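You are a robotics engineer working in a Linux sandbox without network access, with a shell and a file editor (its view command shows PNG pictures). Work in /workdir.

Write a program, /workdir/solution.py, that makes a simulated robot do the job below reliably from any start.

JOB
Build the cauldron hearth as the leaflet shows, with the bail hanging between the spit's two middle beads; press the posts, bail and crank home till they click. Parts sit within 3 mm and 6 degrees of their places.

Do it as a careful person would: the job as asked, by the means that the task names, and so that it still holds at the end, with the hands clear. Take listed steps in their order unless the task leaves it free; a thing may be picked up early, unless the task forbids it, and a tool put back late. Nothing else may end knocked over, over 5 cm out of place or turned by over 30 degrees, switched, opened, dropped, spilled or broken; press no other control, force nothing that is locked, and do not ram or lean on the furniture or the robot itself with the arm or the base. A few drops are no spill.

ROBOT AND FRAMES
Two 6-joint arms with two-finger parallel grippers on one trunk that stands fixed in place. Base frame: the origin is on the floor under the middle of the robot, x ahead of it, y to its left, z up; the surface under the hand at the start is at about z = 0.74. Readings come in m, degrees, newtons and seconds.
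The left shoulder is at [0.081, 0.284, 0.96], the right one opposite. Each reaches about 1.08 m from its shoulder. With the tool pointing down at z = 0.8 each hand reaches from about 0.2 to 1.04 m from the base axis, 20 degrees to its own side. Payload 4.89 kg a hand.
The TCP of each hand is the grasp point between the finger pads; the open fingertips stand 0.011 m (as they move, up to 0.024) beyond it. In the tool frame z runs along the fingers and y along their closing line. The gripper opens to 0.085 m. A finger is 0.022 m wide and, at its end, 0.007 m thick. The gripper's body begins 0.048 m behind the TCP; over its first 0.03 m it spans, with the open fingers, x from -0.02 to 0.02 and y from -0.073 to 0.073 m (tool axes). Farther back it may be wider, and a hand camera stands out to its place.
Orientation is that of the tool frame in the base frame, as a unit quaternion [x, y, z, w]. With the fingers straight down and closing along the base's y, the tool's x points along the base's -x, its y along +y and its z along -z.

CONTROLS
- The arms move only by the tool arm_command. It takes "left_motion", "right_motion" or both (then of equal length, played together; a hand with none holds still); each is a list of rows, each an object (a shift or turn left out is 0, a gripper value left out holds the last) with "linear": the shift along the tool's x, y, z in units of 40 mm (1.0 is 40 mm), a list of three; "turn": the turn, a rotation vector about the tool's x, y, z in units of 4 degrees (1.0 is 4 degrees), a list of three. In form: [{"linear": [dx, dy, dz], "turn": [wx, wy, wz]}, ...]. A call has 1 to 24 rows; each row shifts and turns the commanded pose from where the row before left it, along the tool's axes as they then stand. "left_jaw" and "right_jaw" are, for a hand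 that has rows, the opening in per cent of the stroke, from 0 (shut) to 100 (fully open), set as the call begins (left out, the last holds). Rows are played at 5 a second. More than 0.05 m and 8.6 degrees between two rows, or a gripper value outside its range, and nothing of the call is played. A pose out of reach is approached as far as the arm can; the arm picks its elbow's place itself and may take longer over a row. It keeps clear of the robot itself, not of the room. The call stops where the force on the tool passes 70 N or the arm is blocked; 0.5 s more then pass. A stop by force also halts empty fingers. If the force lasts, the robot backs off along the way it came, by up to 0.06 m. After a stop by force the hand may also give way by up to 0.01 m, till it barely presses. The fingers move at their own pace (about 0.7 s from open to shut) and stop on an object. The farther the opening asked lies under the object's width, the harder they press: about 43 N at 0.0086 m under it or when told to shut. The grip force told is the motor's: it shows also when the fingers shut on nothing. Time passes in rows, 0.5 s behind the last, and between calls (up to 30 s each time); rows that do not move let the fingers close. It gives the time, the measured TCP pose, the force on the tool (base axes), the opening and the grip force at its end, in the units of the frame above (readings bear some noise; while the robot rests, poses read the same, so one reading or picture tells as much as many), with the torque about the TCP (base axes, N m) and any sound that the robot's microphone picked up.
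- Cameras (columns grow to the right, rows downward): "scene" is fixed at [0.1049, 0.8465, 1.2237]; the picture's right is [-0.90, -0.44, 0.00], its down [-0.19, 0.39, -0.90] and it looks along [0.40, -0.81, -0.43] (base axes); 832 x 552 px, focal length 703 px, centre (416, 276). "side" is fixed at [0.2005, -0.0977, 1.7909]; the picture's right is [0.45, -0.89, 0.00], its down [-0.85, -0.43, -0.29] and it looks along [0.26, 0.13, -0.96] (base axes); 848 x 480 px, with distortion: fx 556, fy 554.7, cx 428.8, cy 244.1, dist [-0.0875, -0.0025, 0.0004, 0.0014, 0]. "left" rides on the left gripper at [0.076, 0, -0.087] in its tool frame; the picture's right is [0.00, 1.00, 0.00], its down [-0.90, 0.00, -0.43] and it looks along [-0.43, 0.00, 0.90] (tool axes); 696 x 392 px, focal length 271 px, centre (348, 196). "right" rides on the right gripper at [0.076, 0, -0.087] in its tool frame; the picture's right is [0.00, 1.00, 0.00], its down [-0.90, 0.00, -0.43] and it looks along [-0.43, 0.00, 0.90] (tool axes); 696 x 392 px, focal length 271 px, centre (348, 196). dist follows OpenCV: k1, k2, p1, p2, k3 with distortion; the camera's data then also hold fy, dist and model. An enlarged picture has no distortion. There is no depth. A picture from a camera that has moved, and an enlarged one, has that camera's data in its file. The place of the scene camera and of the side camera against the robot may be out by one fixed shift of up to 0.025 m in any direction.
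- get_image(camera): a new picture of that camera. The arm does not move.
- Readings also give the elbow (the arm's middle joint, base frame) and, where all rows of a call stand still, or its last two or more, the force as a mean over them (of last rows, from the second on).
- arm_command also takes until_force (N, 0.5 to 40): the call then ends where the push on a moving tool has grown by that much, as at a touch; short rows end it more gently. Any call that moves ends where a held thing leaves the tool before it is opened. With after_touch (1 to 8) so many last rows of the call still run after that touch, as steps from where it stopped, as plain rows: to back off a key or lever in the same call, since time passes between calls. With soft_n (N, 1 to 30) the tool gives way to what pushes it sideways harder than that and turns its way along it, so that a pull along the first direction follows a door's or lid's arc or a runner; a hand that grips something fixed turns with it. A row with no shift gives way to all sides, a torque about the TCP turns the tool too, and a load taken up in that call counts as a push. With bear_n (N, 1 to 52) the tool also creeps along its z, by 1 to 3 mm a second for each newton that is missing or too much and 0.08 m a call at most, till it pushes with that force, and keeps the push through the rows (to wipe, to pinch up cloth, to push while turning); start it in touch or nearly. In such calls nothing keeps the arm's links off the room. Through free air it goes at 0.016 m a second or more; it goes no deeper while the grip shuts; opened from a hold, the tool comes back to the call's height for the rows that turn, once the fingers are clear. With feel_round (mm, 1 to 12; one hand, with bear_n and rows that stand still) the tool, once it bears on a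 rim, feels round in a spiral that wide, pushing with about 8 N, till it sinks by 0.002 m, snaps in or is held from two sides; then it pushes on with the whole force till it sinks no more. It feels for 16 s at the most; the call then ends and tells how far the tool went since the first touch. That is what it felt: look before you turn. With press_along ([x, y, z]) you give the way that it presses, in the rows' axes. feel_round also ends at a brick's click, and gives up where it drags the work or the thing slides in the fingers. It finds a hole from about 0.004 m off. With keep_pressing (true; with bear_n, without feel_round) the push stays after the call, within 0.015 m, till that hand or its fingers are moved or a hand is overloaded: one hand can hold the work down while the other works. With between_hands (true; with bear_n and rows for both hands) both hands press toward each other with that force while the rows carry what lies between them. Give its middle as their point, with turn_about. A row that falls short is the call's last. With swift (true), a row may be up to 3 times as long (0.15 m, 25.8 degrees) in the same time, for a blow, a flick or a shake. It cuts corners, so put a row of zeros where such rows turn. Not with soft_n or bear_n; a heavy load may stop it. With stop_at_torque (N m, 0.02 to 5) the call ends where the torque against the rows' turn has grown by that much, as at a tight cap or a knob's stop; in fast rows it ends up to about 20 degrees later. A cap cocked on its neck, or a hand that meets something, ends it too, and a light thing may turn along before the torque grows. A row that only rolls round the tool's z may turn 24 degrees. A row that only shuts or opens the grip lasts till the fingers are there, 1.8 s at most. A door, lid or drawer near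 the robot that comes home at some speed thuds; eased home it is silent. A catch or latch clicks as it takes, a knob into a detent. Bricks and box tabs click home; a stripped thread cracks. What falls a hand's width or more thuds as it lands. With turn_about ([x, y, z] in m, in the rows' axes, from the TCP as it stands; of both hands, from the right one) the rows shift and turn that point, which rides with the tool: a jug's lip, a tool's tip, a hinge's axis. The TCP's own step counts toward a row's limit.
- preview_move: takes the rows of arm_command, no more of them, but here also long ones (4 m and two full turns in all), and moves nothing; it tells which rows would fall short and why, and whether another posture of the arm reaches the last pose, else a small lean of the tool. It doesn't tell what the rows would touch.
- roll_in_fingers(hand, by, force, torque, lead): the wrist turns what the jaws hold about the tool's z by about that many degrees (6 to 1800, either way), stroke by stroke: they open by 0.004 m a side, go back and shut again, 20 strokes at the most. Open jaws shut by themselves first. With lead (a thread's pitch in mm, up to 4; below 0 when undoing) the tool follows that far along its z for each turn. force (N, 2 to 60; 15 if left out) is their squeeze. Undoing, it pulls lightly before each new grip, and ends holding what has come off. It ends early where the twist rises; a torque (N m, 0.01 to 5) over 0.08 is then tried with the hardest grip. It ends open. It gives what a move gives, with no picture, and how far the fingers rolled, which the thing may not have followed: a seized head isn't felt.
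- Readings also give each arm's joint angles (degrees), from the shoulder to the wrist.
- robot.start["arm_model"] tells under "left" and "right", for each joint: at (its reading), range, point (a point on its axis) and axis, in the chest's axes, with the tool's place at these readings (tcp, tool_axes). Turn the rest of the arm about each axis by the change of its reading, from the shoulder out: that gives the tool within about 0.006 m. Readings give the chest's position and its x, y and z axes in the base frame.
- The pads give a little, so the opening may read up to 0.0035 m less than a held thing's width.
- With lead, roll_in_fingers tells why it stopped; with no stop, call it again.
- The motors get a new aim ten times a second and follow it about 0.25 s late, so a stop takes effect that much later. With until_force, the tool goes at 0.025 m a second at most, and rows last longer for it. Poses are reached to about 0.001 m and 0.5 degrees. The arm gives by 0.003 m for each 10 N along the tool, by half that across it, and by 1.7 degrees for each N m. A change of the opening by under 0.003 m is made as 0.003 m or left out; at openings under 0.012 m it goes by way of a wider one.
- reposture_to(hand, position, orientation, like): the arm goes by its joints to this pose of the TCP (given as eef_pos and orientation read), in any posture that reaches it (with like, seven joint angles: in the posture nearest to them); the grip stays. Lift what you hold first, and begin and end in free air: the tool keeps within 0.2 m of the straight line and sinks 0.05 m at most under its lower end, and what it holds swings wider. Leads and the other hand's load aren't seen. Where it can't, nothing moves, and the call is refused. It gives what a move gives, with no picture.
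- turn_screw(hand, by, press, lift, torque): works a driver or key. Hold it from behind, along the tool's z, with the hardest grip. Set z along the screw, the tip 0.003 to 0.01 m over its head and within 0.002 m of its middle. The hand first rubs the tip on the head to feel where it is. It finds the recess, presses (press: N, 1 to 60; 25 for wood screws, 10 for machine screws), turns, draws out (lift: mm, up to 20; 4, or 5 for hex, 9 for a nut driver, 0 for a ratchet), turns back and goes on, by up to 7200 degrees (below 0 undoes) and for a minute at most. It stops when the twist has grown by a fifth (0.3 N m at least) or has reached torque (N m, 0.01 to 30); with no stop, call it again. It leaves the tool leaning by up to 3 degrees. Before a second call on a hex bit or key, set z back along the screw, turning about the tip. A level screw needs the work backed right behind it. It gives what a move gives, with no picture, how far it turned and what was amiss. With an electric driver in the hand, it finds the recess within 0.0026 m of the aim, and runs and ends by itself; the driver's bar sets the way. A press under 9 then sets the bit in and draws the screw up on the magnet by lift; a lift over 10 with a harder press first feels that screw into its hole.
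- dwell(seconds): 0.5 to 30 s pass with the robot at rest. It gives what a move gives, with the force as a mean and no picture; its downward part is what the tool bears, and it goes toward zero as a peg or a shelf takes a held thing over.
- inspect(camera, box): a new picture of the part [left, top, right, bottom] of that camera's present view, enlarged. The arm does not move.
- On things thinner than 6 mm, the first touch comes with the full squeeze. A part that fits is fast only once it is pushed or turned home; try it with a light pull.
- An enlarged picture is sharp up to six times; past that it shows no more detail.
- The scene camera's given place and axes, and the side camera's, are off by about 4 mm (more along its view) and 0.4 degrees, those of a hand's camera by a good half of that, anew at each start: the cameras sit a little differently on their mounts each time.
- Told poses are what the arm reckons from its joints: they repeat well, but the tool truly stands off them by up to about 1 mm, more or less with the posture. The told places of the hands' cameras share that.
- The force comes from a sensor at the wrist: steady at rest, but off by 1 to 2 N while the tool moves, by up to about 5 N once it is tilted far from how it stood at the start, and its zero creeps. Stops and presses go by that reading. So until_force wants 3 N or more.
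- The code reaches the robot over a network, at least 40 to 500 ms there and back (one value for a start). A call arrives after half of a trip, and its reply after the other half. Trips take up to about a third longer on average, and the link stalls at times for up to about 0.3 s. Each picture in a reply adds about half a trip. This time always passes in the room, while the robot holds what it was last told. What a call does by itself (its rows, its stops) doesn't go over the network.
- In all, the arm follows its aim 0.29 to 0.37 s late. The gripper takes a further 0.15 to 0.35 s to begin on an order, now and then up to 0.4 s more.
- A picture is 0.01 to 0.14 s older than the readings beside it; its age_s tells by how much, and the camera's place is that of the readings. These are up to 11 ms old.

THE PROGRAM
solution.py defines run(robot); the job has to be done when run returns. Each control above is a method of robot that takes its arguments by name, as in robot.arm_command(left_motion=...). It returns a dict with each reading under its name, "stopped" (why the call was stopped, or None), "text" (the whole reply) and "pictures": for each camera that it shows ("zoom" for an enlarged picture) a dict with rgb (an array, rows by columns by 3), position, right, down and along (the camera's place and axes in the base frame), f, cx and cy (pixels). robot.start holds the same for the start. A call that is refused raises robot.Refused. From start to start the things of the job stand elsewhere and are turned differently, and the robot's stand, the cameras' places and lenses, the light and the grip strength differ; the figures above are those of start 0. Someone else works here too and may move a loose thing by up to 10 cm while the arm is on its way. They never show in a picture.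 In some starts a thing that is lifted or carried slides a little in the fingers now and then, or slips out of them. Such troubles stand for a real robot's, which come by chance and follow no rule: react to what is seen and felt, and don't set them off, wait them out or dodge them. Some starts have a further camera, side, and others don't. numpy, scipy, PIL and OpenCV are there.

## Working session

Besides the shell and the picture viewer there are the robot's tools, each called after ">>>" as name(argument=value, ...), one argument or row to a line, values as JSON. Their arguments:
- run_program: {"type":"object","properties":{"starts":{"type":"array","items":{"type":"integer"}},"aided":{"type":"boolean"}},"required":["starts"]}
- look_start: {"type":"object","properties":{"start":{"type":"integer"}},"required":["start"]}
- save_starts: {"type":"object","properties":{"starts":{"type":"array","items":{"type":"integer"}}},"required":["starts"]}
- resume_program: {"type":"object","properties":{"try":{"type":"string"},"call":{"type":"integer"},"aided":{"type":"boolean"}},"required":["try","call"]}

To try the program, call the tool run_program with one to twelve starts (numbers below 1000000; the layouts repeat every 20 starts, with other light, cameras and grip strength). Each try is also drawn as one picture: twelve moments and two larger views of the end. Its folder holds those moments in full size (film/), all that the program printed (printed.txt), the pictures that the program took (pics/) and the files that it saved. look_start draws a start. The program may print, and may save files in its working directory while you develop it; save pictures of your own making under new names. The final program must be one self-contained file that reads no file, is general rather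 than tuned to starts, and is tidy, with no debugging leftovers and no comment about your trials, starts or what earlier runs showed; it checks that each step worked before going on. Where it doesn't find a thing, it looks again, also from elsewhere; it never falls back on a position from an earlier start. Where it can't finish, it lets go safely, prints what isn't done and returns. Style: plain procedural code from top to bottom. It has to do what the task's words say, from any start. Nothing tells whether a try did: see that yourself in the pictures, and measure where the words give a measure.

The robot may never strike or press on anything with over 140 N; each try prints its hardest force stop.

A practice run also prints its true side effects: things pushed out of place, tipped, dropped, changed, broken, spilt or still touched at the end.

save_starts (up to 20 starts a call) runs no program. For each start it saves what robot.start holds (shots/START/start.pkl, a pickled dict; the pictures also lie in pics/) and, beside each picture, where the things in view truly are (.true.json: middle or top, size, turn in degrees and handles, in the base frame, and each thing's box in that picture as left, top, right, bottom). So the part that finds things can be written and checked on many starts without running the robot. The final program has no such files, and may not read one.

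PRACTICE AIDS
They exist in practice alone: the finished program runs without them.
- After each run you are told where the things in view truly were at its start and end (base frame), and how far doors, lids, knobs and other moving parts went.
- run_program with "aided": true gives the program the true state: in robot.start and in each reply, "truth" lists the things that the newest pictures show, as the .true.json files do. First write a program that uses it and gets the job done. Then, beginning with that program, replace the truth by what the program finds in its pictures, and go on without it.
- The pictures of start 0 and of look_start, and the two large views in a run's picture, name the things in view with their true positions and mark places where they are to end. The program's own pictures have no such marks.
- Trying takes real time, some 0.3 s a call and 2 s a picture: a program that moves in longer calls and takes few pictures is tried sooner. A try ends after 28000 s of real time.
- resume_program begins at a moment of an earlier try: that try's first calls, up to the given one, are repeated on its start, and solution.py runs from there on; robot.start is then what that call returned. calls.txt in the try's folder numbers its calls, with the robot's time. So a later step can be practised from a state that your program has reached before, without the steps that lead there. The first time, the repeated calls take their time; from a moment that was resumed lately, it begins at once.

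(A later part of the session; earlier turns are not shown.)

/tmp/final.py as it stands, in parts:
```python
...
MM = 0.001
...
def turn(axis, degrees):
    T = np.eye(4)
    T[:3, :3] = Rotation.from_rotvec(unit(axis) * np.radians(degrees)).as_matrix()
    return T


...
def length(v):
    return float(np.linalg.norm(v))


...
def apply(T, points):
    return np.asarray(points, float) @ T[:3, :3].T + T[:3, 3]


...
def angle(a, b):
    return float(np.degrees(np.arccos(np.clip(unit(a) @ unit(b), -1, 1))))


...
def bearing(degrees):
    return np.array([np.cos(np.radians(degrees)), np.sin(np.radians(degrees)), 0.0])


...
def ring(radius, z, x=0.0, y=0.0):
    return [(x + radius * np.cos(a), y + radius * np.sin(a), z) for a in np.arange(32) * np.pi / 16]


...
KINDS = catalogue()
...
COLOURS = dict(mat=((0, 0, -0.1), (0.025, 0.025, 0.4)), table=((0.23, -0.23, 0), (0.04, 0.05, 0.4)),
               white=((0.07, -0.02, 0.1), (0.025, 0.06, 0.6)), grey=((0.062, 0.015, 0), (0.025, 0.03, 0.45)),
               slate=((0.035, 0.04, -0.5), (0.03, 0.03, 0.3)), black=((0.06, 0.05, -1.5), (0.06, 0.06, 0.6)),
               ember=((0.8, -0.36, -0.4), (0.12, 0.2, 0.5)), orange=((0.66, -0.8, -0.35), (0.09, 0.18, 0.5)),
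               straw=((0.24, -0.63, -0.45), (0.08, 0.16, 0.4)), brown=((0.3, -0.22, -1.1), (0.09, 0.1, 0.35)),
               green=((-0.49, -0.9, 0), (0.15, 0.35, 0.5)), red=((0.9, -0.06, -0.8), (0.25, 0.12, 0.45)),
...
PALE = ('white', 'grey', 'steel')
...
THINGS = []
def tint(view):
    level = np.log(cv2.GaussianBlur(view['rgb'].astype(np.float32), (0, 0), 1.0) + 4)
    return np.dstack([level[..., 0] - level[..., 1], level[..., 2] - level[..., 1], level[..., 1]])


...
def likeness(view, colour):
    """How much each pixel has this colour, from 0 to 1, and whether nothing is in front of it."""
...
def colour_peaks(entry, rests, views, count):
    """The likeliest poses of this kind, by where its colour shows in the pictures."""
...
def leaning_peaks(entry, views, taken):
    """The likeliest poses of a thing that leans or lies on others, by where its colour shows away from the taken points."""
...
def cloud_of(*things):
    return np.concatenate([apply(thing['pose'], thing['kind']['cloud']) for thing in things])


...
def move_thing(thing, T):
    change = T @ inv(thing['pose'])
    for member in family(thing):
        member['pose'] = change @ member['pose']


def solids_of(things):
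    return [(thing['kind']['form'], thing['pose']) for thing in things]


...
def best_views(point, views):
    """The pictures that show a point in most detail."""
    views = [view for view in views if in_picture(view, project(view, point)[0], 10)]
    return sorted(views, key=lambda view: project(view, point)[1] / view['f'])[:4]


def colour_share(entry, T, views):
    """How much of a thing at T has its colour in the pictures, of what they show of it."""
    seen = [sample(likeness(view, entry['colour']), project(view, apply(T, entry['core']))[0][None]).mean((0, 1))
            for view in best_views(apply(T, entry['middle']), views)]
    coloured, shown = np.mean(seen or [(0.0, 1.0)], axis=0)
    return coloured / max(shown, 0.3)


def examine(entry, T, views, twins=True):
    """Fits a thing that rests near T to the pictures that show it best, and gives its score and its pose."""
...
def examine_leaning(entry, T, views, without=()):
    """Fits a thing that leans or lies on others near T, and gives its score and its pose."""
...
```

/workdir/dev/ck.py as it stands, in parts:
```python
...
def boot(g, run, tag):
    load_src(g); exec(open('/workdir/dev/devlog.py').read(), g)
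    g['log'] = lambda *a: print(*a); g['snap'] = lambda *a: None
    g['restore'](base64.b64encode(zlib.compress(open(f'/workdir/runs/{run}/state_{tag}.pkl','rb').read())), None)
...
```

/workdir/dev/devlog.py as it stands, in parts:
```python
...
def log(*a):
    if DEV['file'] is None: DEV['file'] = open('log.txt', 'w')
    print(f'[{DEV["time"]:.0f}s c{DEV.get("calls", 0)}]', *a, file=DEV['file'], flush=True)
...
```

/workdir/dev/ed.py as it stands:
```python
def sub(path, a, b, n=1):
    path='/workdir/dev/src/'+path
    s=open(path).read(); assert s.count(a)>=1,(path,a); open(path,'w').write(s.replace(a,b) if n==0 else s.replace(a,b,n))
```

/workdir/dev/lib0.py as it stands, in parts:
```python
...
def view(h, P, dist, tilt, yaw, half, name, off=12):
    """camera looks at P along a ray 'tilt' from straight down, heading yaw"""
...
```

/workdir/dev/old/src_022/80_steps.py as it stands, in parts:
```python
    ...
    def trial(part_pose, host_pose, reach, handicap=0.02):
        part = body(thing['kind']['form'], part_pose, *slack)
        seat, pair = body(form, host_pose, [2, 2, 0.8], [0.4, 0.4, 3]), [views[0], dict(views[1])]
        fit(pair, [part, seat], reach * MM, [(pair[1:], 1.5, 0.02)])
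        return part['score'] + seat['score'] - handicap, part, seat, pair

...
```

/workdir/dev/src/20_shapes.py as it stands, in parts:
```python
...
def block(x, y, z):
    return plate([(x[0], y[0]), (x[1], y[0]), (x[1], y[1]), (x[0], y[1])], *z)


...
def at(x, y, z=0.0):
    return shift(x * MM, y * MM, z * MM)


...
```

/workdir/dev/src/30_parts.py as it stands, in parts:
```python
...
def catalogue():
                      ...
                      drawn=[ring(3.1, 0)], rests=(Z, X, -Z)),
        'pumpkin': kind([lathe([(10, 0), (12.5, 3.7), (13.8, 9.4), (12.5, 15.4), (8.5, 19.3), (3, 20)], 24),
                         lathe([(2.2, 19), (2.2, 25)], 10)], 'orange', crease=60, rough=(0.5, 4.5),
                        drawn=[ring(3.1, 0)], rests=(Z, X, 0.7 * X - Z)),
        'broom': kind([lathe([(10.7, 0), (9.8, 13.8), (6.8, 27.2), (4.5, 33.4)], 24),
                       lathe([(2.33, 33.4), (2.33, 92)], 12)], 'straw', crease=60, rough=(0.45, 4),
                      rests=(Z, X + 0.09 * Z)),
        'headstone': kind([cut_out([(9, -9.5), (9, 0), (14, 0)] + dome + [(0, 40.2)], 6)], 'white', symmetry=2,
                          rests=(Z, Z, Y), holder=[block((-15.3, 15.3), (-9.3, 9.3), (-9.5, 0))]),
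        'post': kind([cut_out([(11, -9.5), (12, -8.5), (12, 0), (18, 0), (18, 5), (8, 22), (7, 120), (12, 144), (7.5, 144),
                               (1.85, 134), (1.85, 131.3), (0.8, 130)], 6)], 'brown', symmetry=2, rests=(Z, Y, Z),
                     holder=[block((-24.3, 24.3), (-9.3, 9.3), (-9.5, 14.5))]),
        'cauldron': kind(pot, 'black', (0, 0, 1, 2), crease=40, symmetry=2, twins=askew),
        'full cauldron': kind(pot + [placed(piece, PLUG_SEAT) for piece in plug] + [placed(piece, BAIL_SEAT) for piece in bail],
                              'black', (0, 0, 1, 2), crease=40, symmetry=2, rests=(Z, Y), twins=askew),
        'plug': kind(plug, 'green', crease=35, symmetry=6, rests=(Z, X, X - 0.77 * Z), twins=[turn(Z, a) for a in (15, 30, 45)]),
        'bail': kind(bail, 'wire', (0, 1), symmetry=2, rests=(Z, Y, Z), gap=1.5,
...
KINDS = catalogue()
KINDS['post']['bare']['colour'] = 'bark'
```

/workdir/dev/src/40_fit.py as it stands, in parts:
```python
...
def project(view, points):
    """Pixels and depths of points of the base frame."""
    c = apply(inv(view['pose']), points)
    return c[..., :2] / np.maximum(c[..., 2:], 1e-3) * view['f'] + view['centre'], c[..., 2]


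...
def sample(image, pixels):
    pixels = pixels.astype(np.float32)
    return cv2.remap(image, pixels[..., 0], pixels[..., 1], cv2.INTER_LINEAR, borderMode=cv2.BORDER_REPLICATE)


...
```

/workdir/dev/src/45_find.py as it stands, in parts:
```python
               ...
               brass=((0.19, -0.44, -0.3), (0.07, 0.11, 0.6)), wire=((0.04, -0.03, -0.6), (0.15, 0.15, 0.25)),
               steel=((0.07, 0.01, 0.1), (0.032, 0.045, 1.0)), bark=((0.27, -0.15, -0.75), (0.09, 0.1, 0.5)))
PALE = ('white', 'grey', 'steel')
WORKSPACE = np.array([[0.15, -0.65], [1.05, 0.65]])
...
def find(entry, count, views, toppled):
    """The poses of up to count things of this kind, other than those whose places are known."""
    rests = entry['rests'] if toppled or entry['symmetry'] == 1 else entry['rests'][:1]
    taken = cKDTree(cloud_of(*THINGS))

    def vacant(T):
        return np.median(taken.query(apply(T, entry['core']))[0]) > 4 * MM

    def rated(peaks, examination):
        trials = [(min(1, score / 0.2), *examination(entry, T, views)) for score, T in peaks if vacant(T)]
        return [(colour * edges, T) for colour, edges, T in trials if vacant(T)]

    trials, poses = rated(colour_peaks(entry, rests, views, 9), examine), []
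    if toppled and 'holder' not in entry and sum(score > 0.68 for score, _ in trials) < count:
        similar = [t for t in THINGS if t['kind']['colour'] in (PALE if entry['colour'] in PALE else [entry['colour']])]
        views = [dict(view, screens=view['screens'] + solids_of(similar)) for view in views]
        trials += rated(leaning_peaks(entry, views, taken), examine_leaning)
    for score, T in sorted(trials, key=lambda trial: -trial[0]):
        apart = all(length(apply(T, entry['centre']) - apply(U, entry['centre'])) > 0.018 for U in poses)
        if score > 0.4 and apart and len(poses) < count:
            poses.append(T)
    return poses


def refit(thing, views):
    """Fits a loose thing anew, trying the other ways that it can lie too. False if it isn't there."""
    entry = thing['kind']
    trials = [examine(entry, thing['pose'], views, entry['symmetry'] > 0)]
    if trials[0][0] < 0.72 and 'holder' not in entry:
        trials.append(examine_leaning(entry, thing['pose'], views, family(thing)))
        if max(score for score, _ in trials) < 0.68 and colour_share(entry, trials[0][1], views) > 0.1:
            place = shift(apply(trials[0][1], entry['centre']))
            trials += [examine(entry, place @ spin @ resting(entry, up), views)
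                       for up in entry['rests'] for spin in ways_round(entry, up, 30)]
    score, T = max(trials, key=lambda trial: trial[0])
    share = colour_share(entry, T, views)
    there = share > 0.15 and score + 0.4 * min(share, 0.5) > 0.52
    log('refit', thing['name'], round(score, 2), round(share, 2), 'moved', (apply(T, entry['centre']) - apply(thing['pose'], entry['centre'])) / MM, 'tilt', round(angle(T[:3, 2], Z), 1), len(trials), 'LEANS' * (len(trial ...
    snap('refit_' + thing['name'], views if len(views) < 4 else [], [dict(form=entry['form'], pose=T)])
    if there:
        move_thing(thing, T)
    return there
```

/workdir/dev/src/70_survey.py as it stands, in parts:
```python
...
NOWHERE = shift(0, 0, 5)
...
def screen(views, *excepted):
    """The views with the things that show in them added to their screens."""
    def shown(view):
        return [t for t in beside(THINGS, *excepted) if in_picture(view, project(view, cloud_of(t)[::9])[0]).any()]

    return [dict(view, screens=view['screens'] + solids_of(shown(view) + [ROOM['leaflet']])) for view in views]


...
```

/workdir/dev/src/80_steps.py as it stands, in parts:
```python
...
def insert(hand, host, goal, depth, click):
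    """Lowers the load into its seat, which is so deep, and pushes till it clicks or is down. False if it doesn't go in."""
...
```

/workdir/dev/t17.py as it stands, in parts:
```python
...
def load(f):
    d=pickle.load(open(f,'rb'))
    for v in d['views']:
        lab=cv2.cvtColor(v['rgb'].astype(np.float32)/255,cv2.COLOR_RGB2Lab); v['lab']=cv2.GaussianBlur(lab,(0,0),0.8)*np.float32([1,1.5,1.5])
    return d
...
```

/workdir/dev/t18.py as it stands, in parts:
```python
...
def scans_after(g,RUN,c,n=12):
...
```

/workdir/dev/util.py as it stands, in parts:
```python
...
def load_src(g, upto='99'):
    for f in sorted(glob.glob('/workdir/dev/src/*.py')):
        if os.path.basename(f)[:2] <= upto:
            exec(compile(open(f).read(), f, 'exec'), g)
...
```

```bash
cd /workdir/dev; export OMP_NUM_THREADS=1 OPENBLAS_NUM_THREADS=1; cat > t20.py <<'EOF'
from ck import *
g=globals(); load_src(g)
import pickle
rows=[]
for f in sorted(glob.glob('/workdir/runs/03[0-3]*/*_refit_stone.pkl')):
    d=pickle.load(open(f,'rb')); T=d['poses'][0]
    tilt=angle(T[:3,2],Z)
    if 30<tilt<150: continue
    z=15 if tilt<90 else 0
    out=[]
    for v in d['views']:
        L=np.log(v['rgb'].astype(np.float32).mean(2)+4)
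        inner=apply(T,MM*np.array([[0,0,z]]+[list(1.2*bearing(a)+z*Z) for a in range(0,360,60)]))
        outer=apply(T,MM*np.array([list(4.8*bearing(a)+z*Z) for a in range(0,360,30)]))
        a=sample(L,project(v,inner)[0][None]).ravel(); b=sample(L,project(v,outer)[0][None]).ravel()
        out.append(np.median(a)-np.median(b))
    rows.append((np.mean(out),f[14:],round(tilt),np.round(out,2)))
rows.sort(key=lambda r:r[0])
print(len(rows))
for r in rows[:40]: print(round(r[0],2),*r[1:])
print([ (round(r[0],2),r[1]) for r in rows[40:] if r[2]>90])
EOF
python3 t20.py
```

```text
280
-1.53 031_start32/023_refit_stone.pkl 180 [-1.39 -1.66]
-1.26 031_start32/014_refit_stone.pkl 0 [-1.17 -1.35]
-1.2 033_start54/059_refit_stone.pkl 0 [-1.08 -1.33]
-1.12 033_start54/050_refit_stone.pkl 0 [-0.97 -1.27]
-1.12 033_start54/041_refit_stone.pkl 0 [-0.99 -1.25]
-1.09 033_start54/032_refit_stone.pkl 0 [-0.94 -1.23]
-0.06 033_start54/020_refit_stone.pkl 0 [-0.17  0.05]
-0.05 031_start43/021_refit_stone.pkl 10 [-0.11  0.  ]
-0.05 030_start21/021_refit_stone.pkl 0 [-0.09 -0.02]
-0.05 031_start31/049_refit_stone.pkl 20 [-0.1  0. ]
-0.05 032_start116/013_refit_stone.pkl 1 [-0.01 -0.09]
-0.05 030_start21/009_refit_stone.pkl 0 [-0.03 -0.06]
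-0.04 030_start23/013_refit_stone.pkl 0 [-0.09  0.01]
-0.03 032_start110/005_refit_stone.pkl 0 [-0.03]
-0.03 030_start22/014_refit_stone.pkl 11 [-0.06 -0.  ]
-0.03 030_start24/021_refit_stone.pkl 29 [-0.07  0.  ]
-0.03 031_start28/023_refit_stone.pkl 0 [-0.07  0.01]
-0.03 031_start31/044_refit_stone.pkl 20 [-0.06  0.01]
-0.03 032_start108/022_refit_stone.pkl 0 [-0.04 -0.02]
-0.03 030_start23/021_refit_stone.pkl 21 [-0.04 -0.01]
-0.02 030_start25/036_refit_stone.pkl 0 [-0.07  0.02]
-0.02 032_start111/018_refit_stone.pkl 28 [-0.06  0.01]
-0.02 032_start118/005_refit_stone.pkl 0 [-0.01 -0.03]
-0.02 032_start113/013_refit_stone.pkl 0 [-0.06  0.01]
-0.02 031_start29/013_refit_stone.pkl 0 [-0.03 -0.01]
-0.02 033_start54/015_refit_stone.pkl 0 [-0.04 -0.  ]
-0.02 032_start114/009_refit_stone.pkl 0 [-0.04 -0.  ]
-0.02 033_start54/016_refit_stone.pkl 0 [-0.04  0.  ]
-0.02 030_start25/005_refit_stone.pkl 0 [-0.02 -0.02]
-0.02 032_start115/005_refit_stone.pkl 0 [-0.03 -0.  ]
-0.02 030_start18/005_refit_stone.pkl 0 [-0.02 -0.02]
-0.02 030_start20/023_refit_stone.pkl 0 [-0.04  0.  ]
-0.02 031_start30/005_refit_stone.pkl 0 [-0.02]
-0.02 031_start43/022_refit_stone.pkl 18 [-0.04  0.01]
-0.02 031_start38/015_refit_stone.pkl 0 [-0.04  0.01]
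-0.02 030_start27/021_refit_stone.pkl 0 [-0.05  0.01]
-0.02 032_start118/006_refit_stone.pkl 0 [-0.02 -0.02]
-0.02 031_start35/018_refit_stone.pkl 0 [-0.03 -0.  ]
-0.01 030_start18/022_refit_stone.pkl 0 [-0.03 -0.  ]
-0.01 031_start31/036_refit_stone.pkl 0 [-0.01 -0.02]
[]
```

```bash
cd /workdir/dev; cat t18.py | head -30; for r in 40 45; do echo == $r; grep -n -A200 "STEP headstone" ../runs/033_start$r/log.txt | grep -i "headstone\|TROUBLE\|CHECK" | cut -c1-170 | head -24; done
```

```text
import sys,time,re; sys.path.insert(0,'/workdir/dev')
from ck import *
def scans_after(g,RUN,c,n=12):
    fs=sorted(glob.glob(f'/workdir/runs/{RUN}/pics/*_zoom.json'), key=lambda f:int(os.path.basename(f).split('_')[0])); out=[]
    for f in fs:
        k=int(os.path.basename(f).split('_')[0])
        if k<c: continue
        p=json.load(open(f))
        if p['position'][2]>1.15 and p['position'][0]>0.2 and p['f']<520:
            p['rgb']=cv2.imread(f[:-4]+'png')[...,::-1].copy(); out.append(g['as_view'](p,g['CAMERAS']['left' if len(out)<6 else 'right']))
            if len(out)==n: break
    return out
def cases(RUN):
    tag=None; out={}
    for l in open(f'/workdir/runs/{RUN}/log.txt'):
        m=re.match(r'\[\d+s c(\d+)\] (CHECKPOINT (s\d+)|TROUBLE)',l)
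        if m and m.group(3): tag=m.group(3)
        elif m and tag and int(tag[1:])>=8: out[tag]=int(m.group(1))
    return out
if __name__=='__main__':
  for RUN in sys.argv[1:]:
    for tag,c in cases(RUN).items():
        boot(globals(),RUN,tag)
        views=scans_after(globals(),RUN,c)
        if len(views)<12: continue
        base=ROOM['base']; level=base['pose'][2,3]; P=base['pose']
        ok=square_on('base',base['pose'],views); move_thing(base,raised(base['pose'],level))
        res=[]
        for t in THINGS:
            if t['on'] is base:
== 40
88:[535s c268] STEP headstone
89-[544s c272] refit headstone 0.88 0.62 moved [ 0.387  0.546 -0.066] tilt 0.3 1 
90-[546s c273] grip headstone left cost 0.34 tilt 0 [0.551 0.33  0.793] in part [ 0.  0. -1.] 0.006
92-[557s c279] DROP headstone 0 29 at [0.076 0.291 0.074] tilt 0
93-[561s c282] TROUBLE dropped on purpose ['attempt', 'fit_in', 'insert', 'line_up', 'travel']
105-[612s c317] refit headstone 0.44 0.08 moved [ 0.22  -0.591  0.076] tilt 0.1 1 
112-[612s c317] found headstone [0.283 0.332 0.749] 0
113-[655s c325] refit headstone 0.35 0.0 moved [-1.193  3.132 -0.121] tilt 0.2 2 
114-[655s c325] TROUBLE the headstone is not where it was ['attempt', 'fit_in', 'take']
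126-[706s c358] refit headstone 0.24 0.0 moved [-0.193  3.525  0.342] tilt 1.0 2 
133-[706s c358] found headstone [0.286 0.267 0.749] 1
134-[749s c366] refit headstone 0.29 0.01 moved [-1.859 -3.436  0.345] tilt 0.0 2 
135-[749s c366] TROUBLE the headstone is not where it was ['attempt', 'fit_in', 'take']
147-[805s c402] refit headstone 0.19 0.01 moved [-0.163 -2.748 -0.335] tilt 0.5 2 
154-[805s c402] found headstone [0.283 0.331 0.749] 0
155-[846s c409] refit headstone 0.25 0.01 moved [0.35  5.822 5.248] tilt 3.2 2 
156-[846s c409] TROUBLE the headstone is not where it was ['attempt', 'fit_in', 'take']
168-[902s c445] refit headstone 0.22 0.01 moved [0.11  3.814 1.386] tilt 1.0 2 
175-[902s c445] found headstone [0.286 0.267 0.749] 0
176-[940s c450] refit headstone 0.28 0.01 moved [-1.984 -3.8    0.246] tilt 0.1 2 
177-[940s c450] TROUBLE the headstone is not where it was ['attempt', 'fit_in', 'take']
178-[940s c450] FAILED headstone the headstone is not where it was
179-[940s c450] CHECKPOINT f7
180-[955s c457] CHECKPOINT s7
== 45
91:[531s c278] STEP headstone
92-[542s c285] refit headstone 0.81 0.57 moved [ 0.515 -0.442 -0.034] tilt 0.2 1 
93-[544s c286] grip headstone left cost 0.28 tilt 0 [0.615 0.195 0.794] in part [ 0.  0. -1.] 0.006
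96-[557s c293] DROP headstone 5 29 at [0.033 0.262 0.118] tilt 0
97-[560s c296] TROUBLE dropped on purpose ['attempt', 'fit_in', 'insert', 'line_up', 'travel']
109-[610s c332] refit headstone 0.54 0.08 moved [-0.046  0.243  0.038] tilt 0.3 1 
116-[610s c332] found headstone [ 0.336 -0.182  0.759] 87
117-[610s c332] TROUBLE there is no grip for the headstone ['attempt', 'fit_in', 'take', 'plan_for']
129-[680s c362] refit headstone 0.27 0.03 moved [ 1.073 -0.965 -6.504] tilt 86.6 2 LEANS
136-[680s c362] found headstone [ 0.337 -0.174  0.766] 80
137-[723s c369] refit headstone 0.16 0.0 moved [-2.701  4.078 -4.022] tilt 0.0 2 
138-[723s c369] TROUBLE the headstone is not where it was ['attempt', 'fit_in', 'take']
150-[776s c404] refit headstone 0.14 0.09 moved [-0.105  0.341 -3.478] tilt 87.8 2 LEANS
157-[903s c456] TROUBLE not to be seen: headstone ['attempt', 'look_round', 'look_round']
175-[972s c486] found headstone [ 0.336 -0.166  0.775] 106
176-[1015s c493] refit headstone 0.12 0.03 moved [ -8.692  -4.405 -27.73 ] tilt 90.0 2 
177-[1015s c493] TROUBLE the headstone is not where it was ['attempt', 'fit_in', 'take']
178-[1015s c493] FAILED headstone the headstone is not where it was
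179-[1015s c493] CHECKPOINT f7
180-[1035s c503] CHECKPOINT s7
186-[1064s c518] TROUBLE dropped on purpose ['attempt', 'fit_in', 'insert', 'line_up', 'travel']
198-[1112s c552] still headstone [0.52 0.43 0.6 ] 0.0
206-[1239s c604] TROUBLE not to be seen: headstone ['attempt', 'look_round', 'look_round']
224-[1429s c686] TROUBLE not to be seen: headstone ['attempt', 'look_round', 'look_round']
```

```bash
cd /workdir/dev; export OMP_NUM_THREADS=1 OPENBLAS_NUM_THREADS=1; cat > t21.py <<'EOF'
from t18 import *
g=globals()
RUN,tag,c,name=sys.argv[1],sys.argv[2],int(sys.argv[3]),sys.argv[4]
true=np.array(eval(sys.argv[5]))
boot(g,RUN,tag)
views=screen(scans_after(g,RUN,c),*THINGS)
thing=next(t for t in THINGS if t['name']==name and not t['on']); entry=thing['kind']=thing['kind'].get('bare',thing['kind']); move_thing(thing,NOWHERE)
taken=cKDTree(cloud_of(*THINGS))
def vacant(T): return np.median(taken.query(apply(T, entry['core']))[0]) > 4 * MM
items=[]
for s,T in colour_peaks(entry,entry['rests'],views,9):
    if vacant(T):
        e,U=examine(entry,T,views); print('peak',round(s,2),apply(T,entry['middle']),'edges',round(e,2),'share',round(colour_share(entry,U,views),2),round(angle(U[:3,2],Z)),vacant(U))
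similar = [t for t in THINGS if t['kind']['colour'] in (PALE if entry['colour'] in PALE else [entry['colour']])]
v2 = [dict(view, screens=view['screens'] + solids_of(similar)) for view in views]
for s,T in leaning_peaks(entry,v2,taken):
    if vacant(T):
        e,U=examine_leaning(entry,T,v2); print('lean',round(s,2),apply(T,entry['middle']),'edges',round(e,2),'share',round(colour_share(entry,U,views),2),round(angle(U[:3,2],Z)),vacant(U))
ims=[]
for v in best_views(true,views):
    u=project(v,true)[0]; M=np.array([[3,0,195-3*u[0]],[0,3,195-3*u[1]]],float)
    a=cv2.warpAffine(v['rgb'][...,::-1].copy(),M,(390,390)); b=cv2.warpAffine(np.uint8(255*likeness(v,entry['colour'])[...,0]),M,(390,390))
    ims.append(np.vstack([a,np.dstack([b]*3)]))
cv2.imwrite(sys.argv[6],np.hstack(ims))
EOF
(python3 t21.py 033_start40 s6 283 headstone "[0.528,0.353,0.754]" /tmp/a.png > /tmp/o1.txt 2>&1 & python3 t21.py 033_start45 s6 297 headstone "[0.581,0.135,0.76]" /tmp/b.png > /tmp/o2.txt 2>&1; wait); head -30 /tmp/o1.txt; echo; head -30 /tmp/o2.txt; python3 -c "
import cv2,numpy as np
cv2.imwrite('/tmp/a.png',cv2.resize(np.vstack([cv2.imread('/tmp/a.png'),cv2.imread('/tmp/b.png')]),None,fx=0.7,fy=0.7))"
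```

```text
peak 0.26 [ 0.498 -0.     0.786] edges 0.25 share 0.46 0 True
peak 0.25 [0.288 0.33  0.77 ] edges 0.53 share 0.0 0 True
peak 0.25 [0.45  0.057 0.786] edges 0.2 share 0.49 0 True
peak 0.24 [0.452 0.015 0.786] edges 0.18 share 0.41 0 True
peak 0.23 [0.493 0.075 0.786] edges 0.17 share 0.43 0 True
peak 0.22 [0.523 0.035 0.786] edges 0.18 share 0.42 0 True
peak 0.2 [0.53  0.053 0.764] edges 0.04 share 0.33 90 True
peak 0.19 [0.293 0.155 0.77 ] edges 0.43 share 0.0 0 True
peak 0.19 [0.458 0.073 0.764] edges 0.01 share 0.33 90 True
peak 0.19 [ 0.511 -0.008  0.764] edges 0.03 share 0.32 90 True
peak 0.18 [ 0.3   -0.31   0.764] edges 0.25 share 0.25 0 True
peak 0.18 [0.442 0.012 0.764] edges 0.08 share 0.36 91 True
peak 0.18 [0.53  0.024 0.764] edges 0.08 share 0.36 90 True
peak 0.18 [0.924 0.328 0.742] edges 0.36 share 0.19 90 True
peak 0.18 [ 0.46  -0.001  0.764] edges -0.0 share 0.34 90 True
peak 0.17 [0.487 0.086 0.764] edges 0.05 share 0.33 90 True
peak 0.16 [0.295 0.082 0.77 ] edges 0.6 share 0.01 1 True
lean 0.41 [0.288 0.324 0.779] edges -0.0 share 0.0 154 True
lean 0.4 [ 0.302 -0.279  0.794] edges -0.14 share 0.13 84 True
lean 0.39 [0.288 0.319 0.806] edges 0.2 share 0.0 50 True
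lean 0.4 [0.287 0.328 0.784] edges 0.11 share 0.0 10 True
lean 0.38 [0.288 0.318 0.769] edges 0.16 share 0.0 134 True
lean 0.38 [0.287 0.32  0.807] edges 0.15 share 0.0 4 True
lean 0.39 [0.287 0.327 0.79 ] edges 0.11 share 0.0 137 True
lean 0.37 [ 0.303 -0.282  0.801] edges -0.13 share 0.16 62 True
lean 0.35 [ 0.3   -0.182  0.801] edges 0.06 share 0.0 38 True
lean 0.36 [0.288 0.319 0.767] edges 0.06 share 0.0 23 True
lean 0.37 [0.287 0.317 0.803] edges 0.11 share 0.0 118 True
lean 0.34 [0.288 0.311 0.79 ] edges 0.01 share 0.0 14 True
lean 0.33 [0.288 0.335 0.765] edges 0.17 share 0.0 125 True

peak 0.24 [ 0.542 -0.058  0.787] edges 0.17 share 0.42 0 True
peak 0.24 [ 0.57  -0.095  0.787] edges 0.15 share 0.44 0 True
peak 0.23 [ 0.502 -0.07   0.787] edges 0.18 share 0.44 0 True
peak 0.23 [ 0.34  -0.165  0.765] edges 0.32 share 0.35 6 True
peak 0.22 [ 0.543 -0.13   0.787] edges 0.15 share 0.36 0 True
peak 0.22 [ 0.5   -0.115  0.787] edges 0.13 share 0.44 0 True
peak 0.2 [ 0.492 -0.11   0.765] edges 0.04 share 0.31 91 False
peak 0.2 [ 0.505 -0.128  0.765] edges -0.01 share 0.33 90 True
peak 0.19 [ 0.578 -0.108  0.765] edges 0.06 share 0.34 90 True
peak 0.19 [ 0.494 -0.059  0.765] edges 0.05 share 0.31 90 True
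peak 0.18 [ 0.586 -0.087  0.765] edges 0.05 share 0.32 91 True
peak 0.17 [ 0.534 -0.136  0.765] edges 0.05 share 0.3 90 True
peak 0.17 [ 0.327 -0.168  0.743] edges 0.16 share 0.23 98 False
peak 0.14 [ 0.34  -0.11   0.765] edges 0.39 share 0.0 0 True
peak 0.14 [0.343 0.027 0.765] edges 0.34 share 0.15 0 True
peak 0.14 [ 0.338 -0.218  0.765] edges 0.32 share 0.1 0 True
lean 0.42 [0.583 0.135 0.764] edges 0.3 share 0.44 92 True
lean 0.42 [0.582 0.136 0.764] edges 0.31 share 0.45 92 True
lean 0.39 [0.347 0.12  0.759] edges 0.22 share 0.0 104 True
lean 0.39 [0.344 0.077 0.775] edges 0.3 share 0.0 69 True
lean 0.41 [0.582 0.137 0.762] edges 0.33 share 0.44 93 True
lean 0.37 [0.344 0.031 0.768] edges 0.32 share 0.0 90 True
lean 0.37 [ 0.341 -0.028  0.779] edges 0.32 share 0.0 99 True
lean 0.37 [0.347 0.225 0.777] edges 0.27 share 0.0 96 True
lean 0.37 [ 0.342 -0.065  0.775] edges 0.13 share 0.0 56 True
lean 0.36 [ 0.341 -0.115  0.773] edges 0.11 share 0.02 31 True
lean 0.41 [0.581 0.134 0.764] edges 0.33 share 0.44 93 True
lean 0.36 [ 0.341 -0.09   0.77 ] edges 0.2 share 0.0 62 True
lean 0.35 [0.341 0.062 0.793] edges 0.22 share 0.0 87 True
lean 0.36 [0.345 0.085 0.776] edges 0.29 share 0.0 86 True
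```

View /tmp/a.png

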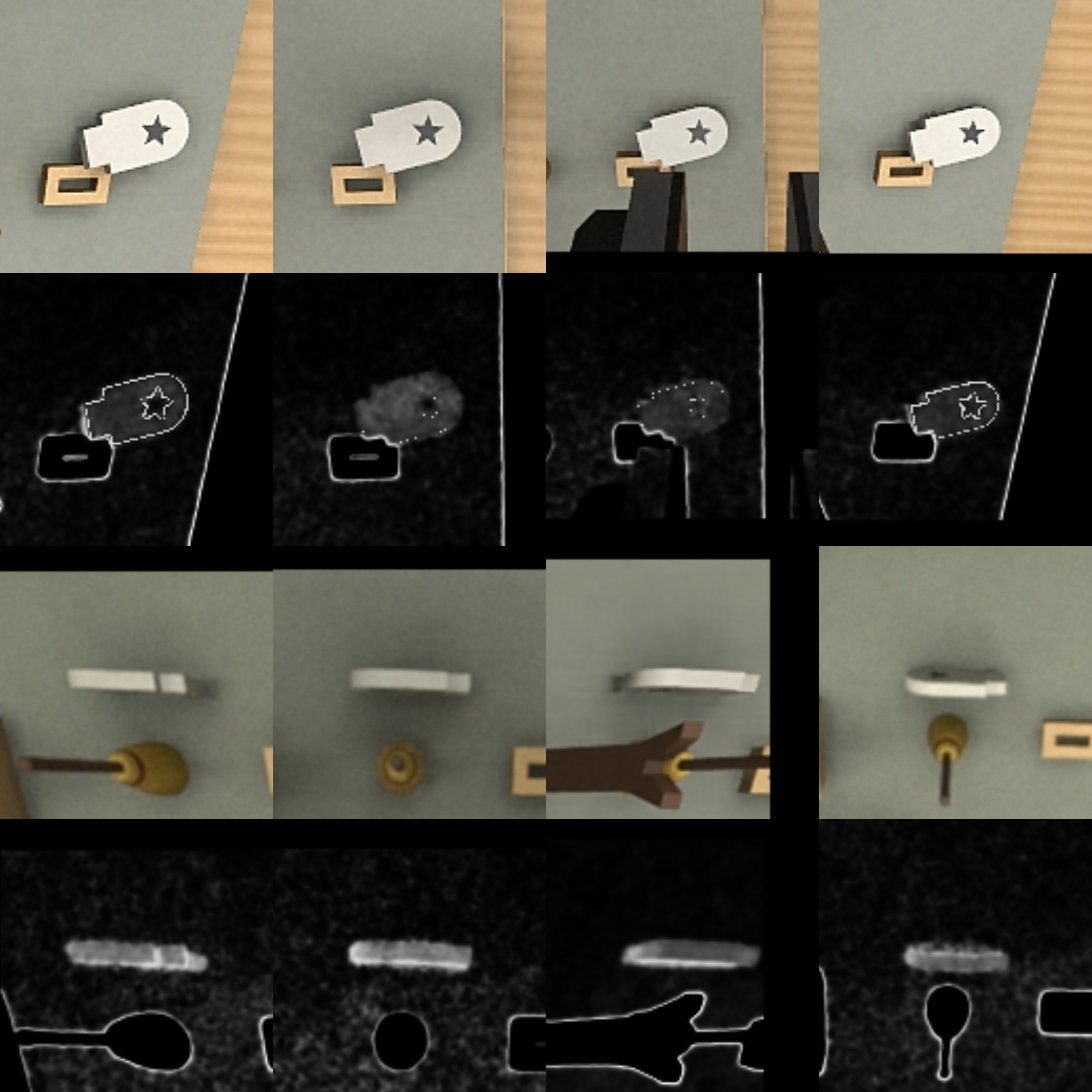

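```bash
cd /workdir/dev; export OMP_NUM_THREADS=1 OPENBLAS_NUM_THREADS=1; cat > t22.py <<'EOF'
from ck import *
g=globals(); load_src(g)
import pickle
for f in sorted(glob.glob('/workdir/runs/03[0-3]*/*_refit_headstone.pkl')):
    d=pickle.load(open(f,'rb')); T=d['poses'][0]
    if abs(T[2,1])<0.8: continue
    for v in d['views'][:1]:
        vals=tint(v)-np.float32([*v['camera']['cast'],0])
        plain = np.minimum(*[np.linalg.norm(vals[..., :2] - COLOURS[c][0][:2], axis=2) for c in ('mat', 'table')]) < 0.04
        vals[...,2]-=np.median(vals[...,2][plain])
        P=apply(T,MM*np.array([[x,3*np.sign(T[2,1]),z] for x in (-9,0,9) for z in (3,8,13)]))
        u=project(v,P)[0][None]
        print(f[14:],np.round(np.median(sample(vals,u)[0],0),3),np.median(sample(v['rgb'],u)[0],0), round(colour_share(KINDS['headstone']['bare'],T,d['views']),2))
from t18 import scans_after
boot(g,'033_start40','s6')
for v in best_views(np.array([0.528,0.353,0.754]),scans_after(g,'033_start40',283)):
        vals=tint(v)-np.float32([*v['camera']['cast'],0])
        plain = np.minimum(*[np.linalg.norm(vals[..., :2] - COLOURS[c][0][:2], axis=2) for c in ('mat', 'table')]) < 0.04
        vals[...,2]-=np.median(vals[...,2][plain])
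        u=project(v,np.array([0.528,0.353,0.754])+MM*np.array(ring(4,0)))[0][None]
        print(np.round(np.median(sample(vals,u)[0],0),3),np.median(sample(v['rgb'],u)[0],0))
EOF
python3 t22.py
```

```text
033_start42/028_refit_headstone.pkl [0.047 0.036 0.491] [171. 162. 145.] 0.37
033_start42/029_refit_headstone.pkl [0.038 0.053 0.406] [217. 205. 189.] 0.18
033_start45/030_refit_headstone.pkl [ 0.259 -0.255 -0.076] [133. 105.  69.] 0.03
[0.035 0.051 0.456] [243.  237.5 226. ]
[0.042 0.049 0.309] [219.  213.5 201.5]
[0.036 0.055 0.401] [220.5 216.  205. ]
[0.032 0.055 0.445] [243. 239. 227.]
```

```bash
cd /workdir/dev; grep -h "still headstone" ../runs/032*/log.txt | cut -c1-90 | head -24; grep -h "refit bail\|refit broom" ../runs/033*/log.txt | awk '{ if ($6<0.3) print }' | cut -c1-130 | head -50
```

```text
[586s c331] still headstone [0.65 0.79 0.59 0.59] 0.5
[1410s c779] still headstone [0.66 0.87 0.58 0.64] 0.53
[1131s c589] still headstone [0.69 0.65 0.62 0.62] 0.45
[1654s c850] still headstone [0.65 0.76 0.61 0.61] 0.44
[682s c364] still headstone [0.65 0.98 0.84 0.56] 0.49
[752s c394] still headstone [0.64 0.84 0.95 0.6 ] 0.49
[1838s c917] still headstone [0.58 0.95 0.75 0.63] 0.58
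[1115s c574] still headstone [0.78 0.52 0.58 0.54] 0.47
[1736s c890] still headstone [0.78 0.61 0.65 0.28] 0.48
[2108s c1094] still headstone [0.77 0.6  0.59 0.32] 0.48
[2312s c1195] still headstone [0.72 0.64 0.62 0.37] 0.44
[1172s c643] still headstone [0.72 0.97 0.56 0.5 ] 0.53
[1310s c721] still headstone [0.97 0.81 0.59 0.32] 0.49
[1518s c812] still headstone [0.97 0.76 0.52 0.57] 0.45
[1586s c848] still headstone [0.8  0.97 0.54 0.37] 0.48
[1660s c890] still headstone [0.97 0.74 0.56 0.47] 0.49
[1597s c783] still headstone [0.71 0.78 0.76 0.44] 0.45
[596s c307] still headstone [0.67 0.65 0.63 0.51] 0.44
[1675s c818] still headstone [0.69 0.66 0.61 0.59] 0.41
[1887s c920] still headstone [0.66 0.7  0.59 0.6 ] 0.4
[1483s c782] still headstone [0.57 0.75 0.65 0.52] 0.47
[1475s c761] still headstone [0.85 0.93 0.75 0.66] 0.5
[1624s c761] still headstone [0.87 0.95 0.65 0.62] 0.53
[1584s c880] still headstone [0.61 0.88 0.62 0.3 ] 0.44
[1119s c608] refit bail 0.43 0.09 moved [-0.875  0.636 -0.006] tilt 0.0 1 
[942s c474] refit broom 0.09 0.0 moved [-1.789 -3.764  0.02 ] tilt 0.4 2 
[1929s c902] refit bail 0.5 0.1 moved [ 0.717  1.962 -0.056] tilt 0.1 1 
[1112s c552] refit broom 0.08 0.0 moved [-0.846 -1.595  0.002] tilt 0.1 2 
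[2186s c1059] refit bail 0.46 0.08 moved [ 0.531 -0.39   0.021] tilt 0.1 1 
[846s c390] refit broom 0.12 0.02 moved [-6.069  2.242 -0.004] tilt 0.1 2 
[1604s c728] refit bail 0.51 0.07 moved [ 0.589  1.064 -0.025] tilt 0.0 1 
[1834s c825] refit bail 0.87 0.11 moved [0.171 0.403 0.056] tilt 89.8 1 
[816s c384] refit broom 0.03 0.0 moved [-2.05  -6.438 -0.001] tilt 0.1 2 
[855s c389] refit broom 0.59 0.13 moved [ 0.427 -0.06   2.006] tilt 107.4 15 
[919s c425] refit broom 0.56 0.19 moved [ 0.27  -0.225  1.427] tilt 106.1 15 
[961s c432] refit broom 0.69 0.14 moved [-0.533  0.45  -0.616] tilt 106.6 2 
[1022s c467] refit broom 0.68 0.2 moved [-0.454  0.192 -0.805] tilt 106.6 2 
[1064s c474] refit broom 0.6 0.12 moved [1.06  0.049 1.163] tilt 107.4 15 
[1129s c510] refit broom 0.55 0.18 moved [ 0.685 -0.042  0.275] tilt 105.7 15 LEANS
[1173s c518] refit broom 0.57 0.12 moved [-0.144 -0.16   0.732] tilt 107.2 15 
[1550s c713] refit bail 0.49 0.1 moved [-0.904 -0.402 -0.027] tilt 0.0 1 
[2769s c1497] refit bail 0.47 0.08 moved [-1.539  1.212  0.03 ] tilt 0.2 1 
[2811s c1505] refit bail 0.23 0.21 moved [ 2.374 -7.751 -8.72 ] tilt 36.1 20 LEANS
[2872s c1541] refit bail 0.09 0.07 moved [ 12.659 -10.809 -33.102] tilt 88.8 20 
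[3108s c1633] refit bail 0.21 0.1 moved [  2.093 -12.953 -11.371] tilt 48.4 2 LEANS
[705s c362] refit broom 0.03 0.0 moved [ 3.934 -3.039  0.025] tilt 0.1 2 
[745s c368] refit broom 0.69 0.19 moved [-0.831 -0.253  0.462] tilt 96.5 2 LEANS
[785s c387] refit broom 0.62 0.25 moved [1.321 0.323 0.05 ] tilt 95.9 15 
[1431s c713] refit bail 0.48 0.07 moved [-1.175  0.837 -0.02 ] tilt 0.1 1 
[1460s c721] refit bail 0.81 0.1 moved [-0.033  0.479  0.067] tilt 89.9 1 
[1533s c762] refit bail 0.72 0.07 moved [-0.141  0.345  1.823] tilt 88.2 2 LEANS
```

```bash
cd /workdir/dev; export OMP_NUM_THREADS=1 OPENBLAS_NUM_THREADS=1; cat ed.py; cat > /tmp/e.py <<'EOF'
import sys; sys.path.insert(0,'/workdir/dev')
from ed import *
sub('30_parts.py', "rests=(Z, Z, Y), holder=[block((-15.3", "rests=(Z, Z, Y, X), holder=[block((-15.3")
sub('30_parts.py', "KINDS['post']['bare']['colour'] = 'bark'\n", "KINDS['post']['bare']['colour'] = 'bark'\nKINDS['headstone']['bare']['colour'] = 'chalk'\n")
sub('45_find.py', """bark=((0.27, -0.15, -0.75), (0.09, 0.1, 0.5)))
PALE = ('white', 'grey', 'steel')""", """bark=((0.27, -0.15, -0.75), (0.09, 0.1, 0.5)),
               chalk=((0.055, 0.025, 0.25), (0.025, 0.06, 0.4)))
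PALE = ('white', 'chalk', 'grey', 'steel')""")
sub('45_find.py', """    trials, poses = rated(colour_peaks(entry, rests, views, 9), examine), []
    if toppled and 'holder' not in entry and sum(score > 0.68 for score, _ in trials) < count:
        similar = [t for t in THINGS if t['kind']['colour'] in (PALE if entry['colour'] in PALE else [entry['colour']])]
        views = [dict(view, screens=view['screens'] + solids_of(similar)) for view in views]
        trials += rated(leaning_peaks(entry, views, taken), examine_leaning)
    for score, T in sorted(trials, key=lambda trial: -trial[0]):
        apart = all(length(apply(T, entry['centre']) - apply(U, entry['centre'])) > 0.018 for U in poses)
        if score > 0.4 and apart and len(poses) < count:
            poses.append(T)
""", """    trials, poses = rated(colour_peaks(entry, rests, views, 9), examine), []
    if toppled and 'holder' not in entry and sum(score > 0.68 for score, _ in trials) < count:
        trials += rated(leaning_peaks(entry, views, taken), examine_leaning)
    for score, T in sorted(trials, key=lambda trial: -trial[0]):
        apart = all(length(apply(T, entry['centre']) - apply(U, entry['centre'])) > 0.018 for U in poses)
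        if score > 0.4 and apart and len(poses) < count and colour_share(entry, T, views) > 0.05:
            poses.append(T)
""")
sub('45_find.py', """    taken = cKDTree(cloud_of(*THINGS))

    def vacant""", """    taken = cKDTree(cloud_of(*THINGS))
    similar = [t for t in THINGS if toppled and t['kind']['colour'] in (PALE if entry['colour'] in PALE else [entry['colour']])]
    views = [dict(view, screens=view['screens'] + solids_of(similar)) for view in views]

    def vacant""")
sub('45_find.py', """    there = share > 0.15 and score""", """    there = share > (0.15 if 'holder' in entry else 0.06) and score""")
sub('45_find.py', """    score, T = max(trials, key=lambda trial: trial[0])
    share =""", """    score, T = max(trials, key=lambda trial: trial[0])
    if thing['name'] == 'stone' and abs(T[2, 2]) > 0.95 and (T[2, 2] < 0) != shows_hole(T, views):
        T = examine(entry, T @ at(0, 0, 15) @ turn(X, 180), views)[1]
    share =""")
sub('45_find.py', """def refit(thing, views):""", """def shows_hole(T, views):
    \"\"\"Whether the upper side of a level stone is dark in the middle, as it is when the stone lies upside down.\"\"\"
    spots = apply(T, MM * np.array([ring(radius, 15 * (T[2, 2] > 0)) for radius in (1.2, 4.8)]))
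    levels = [np.median(sample(view['lab'][..., 0], project(view, spots)[0]), axis=1) for view in best_views(T[:3, 3], views)]
    return any(inner < 0.7 * outer for inner, outer in levels[:2])


def refit(thing, views):""")
EOF
python3 /tmp/e.py; grep -n "def ring" -A4 src/20_shapes.py; (python3 t21.py 033_start40 s6 283 headstone "[0.528,0.353,0.754]" /tmp/a.png > /tmp/o1.txt 2>&1 & python3 t21.py 033_start45 s6 297 headstone "[0.581,0.135,0.76]" /tmp/b.png > /tmp/o2.txt 2>&1; wait); awk '$0~/edges 0.[4-9]/' /tmp/o1.txt | head; echo; awk '$0~/edges 0.[4-9]/' /tmp/o2.txt | head
```

```text
def sub(path, a, b, n=1):
    path='/workdir/dev/src/'+path
    s=open(path).read(); assert s.count(a)>=1,(path,a); open(path,'w').write(s.replace(a,b) if n==0 else s.replace(a,b,n))
70:def ring(radius, z, x=0.0, y=0.0):
71-    return [(x + radius * np.cos(a), y + radius * np.sin(a), z) for a in np.arange(32) * np.pi / 16]
72-
73-
74-def oblong(x, y, half_x, half_y, z=0.0):
peak 0.47 [0.53  0.356 0.748] edges 0.6 share 0.62 90 True
lean 0.62 [0.528 0.355 0.755] edges 0.73 share 0.65 97 True
lean 0.61 [0.529 0.353 0.755] edges 0.74 share 0.64 97 True
lean 0.61 [0.53  0.353 0.753] edges 0.74 share 0.64 97 True
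lean 0.6 [0.527 0.353 0.754] edges 0.73 share 0.65 97 True
lean 0.6 [0.528 0.353 0.754] edges 0.5 share 0.61 84 True
lean 0.6 [0.53  0.352 0.753] edges 0.5 share 0.61 83 True
lean 0.58 [0.528 0.353 0.755] edges 0.51 share 0.61 83 True

peak 0.34 [0.582 0.137 0.76 ] edges 0.6 share 0.77 90 True
```

```bash
cd /workdir/dev; grep -H "TROUBLE" ../runs/0[12]*/log.txt ../runs/03[0-2]*/log.txt | grep -i "spit\|cauldron" | grep -v "on purpose" | sed 's#../runs/##; s#/log.txt##' | cut -c1-150 | tail -50
```

```text
030_start22:[1330s c701] TROUBLE the cauldron is not where it was ['attempt', 'hang', 'hook', 'take']
030_start22:[1452s c760] TROUBLE the cauldron is not where it was ['attempt', 'hang', 'hook', 'take']
030_start22:[1580s c824] TROUBLE the cauldron is not where it was ['attempt', 'hang', 'hook', 'take']
030_start23:[937s c513] TROUBLE the cauldron is not where it was ['attempt', 'hang', 'hook', 'take']
030_start23:[1091s c582] TROUBLE the cauldron is not where it was ['attempt', 'hang', 'hook', 'take']
030_start23:[1234s c642] TROUBLE the cauldron is not where it was ['attempt', 'hang', 'hook', 'take']
030_start23:[1363s c699] TROUBLE the cauldron is not where it was ['attempt', 'hang', 'hook', 'take']
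030_start23:[1504s c761] TROUBLE the cauldron is not where it was ['attempt', 'hang', 'hook', 'take']
030_start23:[1647s c827] TROUBLE the cauldron is not where it was ['attempt', 'hang', 'hook', 'take']
030_start24:[845s c507] TROUBLE the cauldron is not where it was ['attempt', 'hang', 'hook', 'take']
030_start24:[952s c564] TROUBLE the cauldron is not where it was ['attempt', 'hang', 'hook', 'take']
030_start24:[1069s c629] TROUBLE the cauldron is not where it was ['attempt', 'hang', 'hook', 'take']
030_start24:[1190s c692] TROUBLE the cauldron is not where it was ['attempt', 'hang', 'hook', 'take']
030_start24:[1297s c754] TROUBLE the cauldron is not where it was ['attempt', 'hang', 'hook', 'take']
030_start24:[1414s c814] TROUBLE the cauldron is not where it was ['attempt', 'hang', 'hook', 'take']
030_start25:[1153s c638] TROUBLE the cauldron is not where it was ['attempt', 'hang', 'hook', 'take']
030_start25:[1373s c746] TROUBLE the cauldron is not where it was ['attempt', 'hang', 'hook', 'take']
030_start25:[1487s c810] TROUBLE the cauldron is not where it was ['attempt', 'hang', 'hook', 'take']
030_start25:[1596s c871] TROUBLE the cauldron is not where it was ['attempt', 'hang', 'hook', 'take']
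030_start27:[806s c470] TROUBLE the cauldron is not where it was ['attempt', 'hang', 'hook', 'take']
030_start27:[949s c540] TROUBLE the cauldron is not where it was ['attempt', 'hang', 'hook', 'take']
030_start27:[1063s c597] TROUBLE the cauldron is not where it was ['attempt', 'hang', 'hook', 'take']
030_start27:[1186s c657] TROUBLE the cauldron is not where it was ['attempt', 'hang', 'hook', 'take']
030_start27:[1306s c714] TROUBLE the cauldron is not where it was ['attempt', 'hang', 'hook', 'take']
030_start27:[1431s c775] TROUBLE the cauldron is not where it was ['attempt', 'hang', 'hook', 'take']
031_start28:[1279s c610] TROUBLE not to be seen: full cauldron ['attempt', 'look_round', 'look_round']
031_start28:[1501s c692] TROUBLE not to be seen: full cauldron ['attempt', 'look_round', 'look_round']
031_start28:[1722s c774] TROUBLE not to be seen: full cauldron ['attempt', 'look_round', 'look_round']
031_start29:[1058s c591] TROUBLE the full cauldron is not where it was ['attempt', 'hang', 'hook', 'measure', 'compare']
031_start29:[1243s c677] TROUBLE not to be seen: full cauldron ['attempt', 'look_round', 'look_round']
031_start29:[1457s c763] TROUBLE not to be seen: full cauldron ['attempt', 'look_round', 'look_round']
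031_start30:[1106s c573] TROUBLE the full cauldron is not where it was ['attempt', 'hang', 'hook', 'measure', 'compare']
031_start30:[1309s c660] TROUBLE not to be seen: full cauldron ['attempt', 'look_round', 'look_round']
031_start31:[2667s c1371] TROUBLE not to be seen: full cauldron ['attempt', 'look_round', 'look_round']
031_start31:[2866s c1453] TROUBLE not to be seen: full cauldron ['attempt', 'look_round', 'look_round']
031_start32:[1683s c837] TROUBLE the full cauldron is not where it was ['attempt', 'hang', 'hook', 'measure', 'compare']
031_start32:[1870s c923] TROUBLE not to be seen: full cauldron ['attempt', 'look_round', 'look_round']
031_start32:[2107s c1016] TROUBLE not to be seen: full cauldron ['attempt', 'look_round', 'look_round']
031_start35:[1383s c626] TROUBLE the full cauldron is not where it was ['attempt', 'hang', 'hook', 'measure', 'compare']
031_start35:[1599s c710] TROUBLE not to be seen: full cauldron ['attempt', 'look_round', 'look_round']
031_start37:[1082s c598] TROUBLE not to be seen: full cauldron ['attempt', 'look_round', 'look_round']
031_start37:[1486s c753] TROUBLE the full cauldron is not where it was ['attempt', 'hang', 'hook', 'make_room', 'take']
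031_start38:[1337s c675] TROUBLE not to be seen: full cauldron ['attempt', 'look_round', 'look_round']
031_start38:[1548s c757] TROUBLE not to be seen: full cauldron ['attempt', 'look_round', 'look_round']
031_start38:[1759s c839] TROUBLE not to be seen: full cauldron ['attempt', 'look_round', 'look_round']
031_start43:[1248s c630] TROUBLE not to be seen: spit ['attempt', 'look_round', 'look_round']
031_start43:[1456s c712] TROUBLE not to be seen: spit ['attempt', 'look_round', 'look_round']
031_start43:[1658s c794] TROUBLE not to be seen: spit ['attempt', 'look_round', 'look_round']
032_start112:[1256s c686] TROUBLE the little gear is not on the spit ['attempt', 'slide_on']
032_start114:[1613s c781] TROUBLE the crank does not go onto the spit ['attempt', 'slide_on', 'start_on']
```

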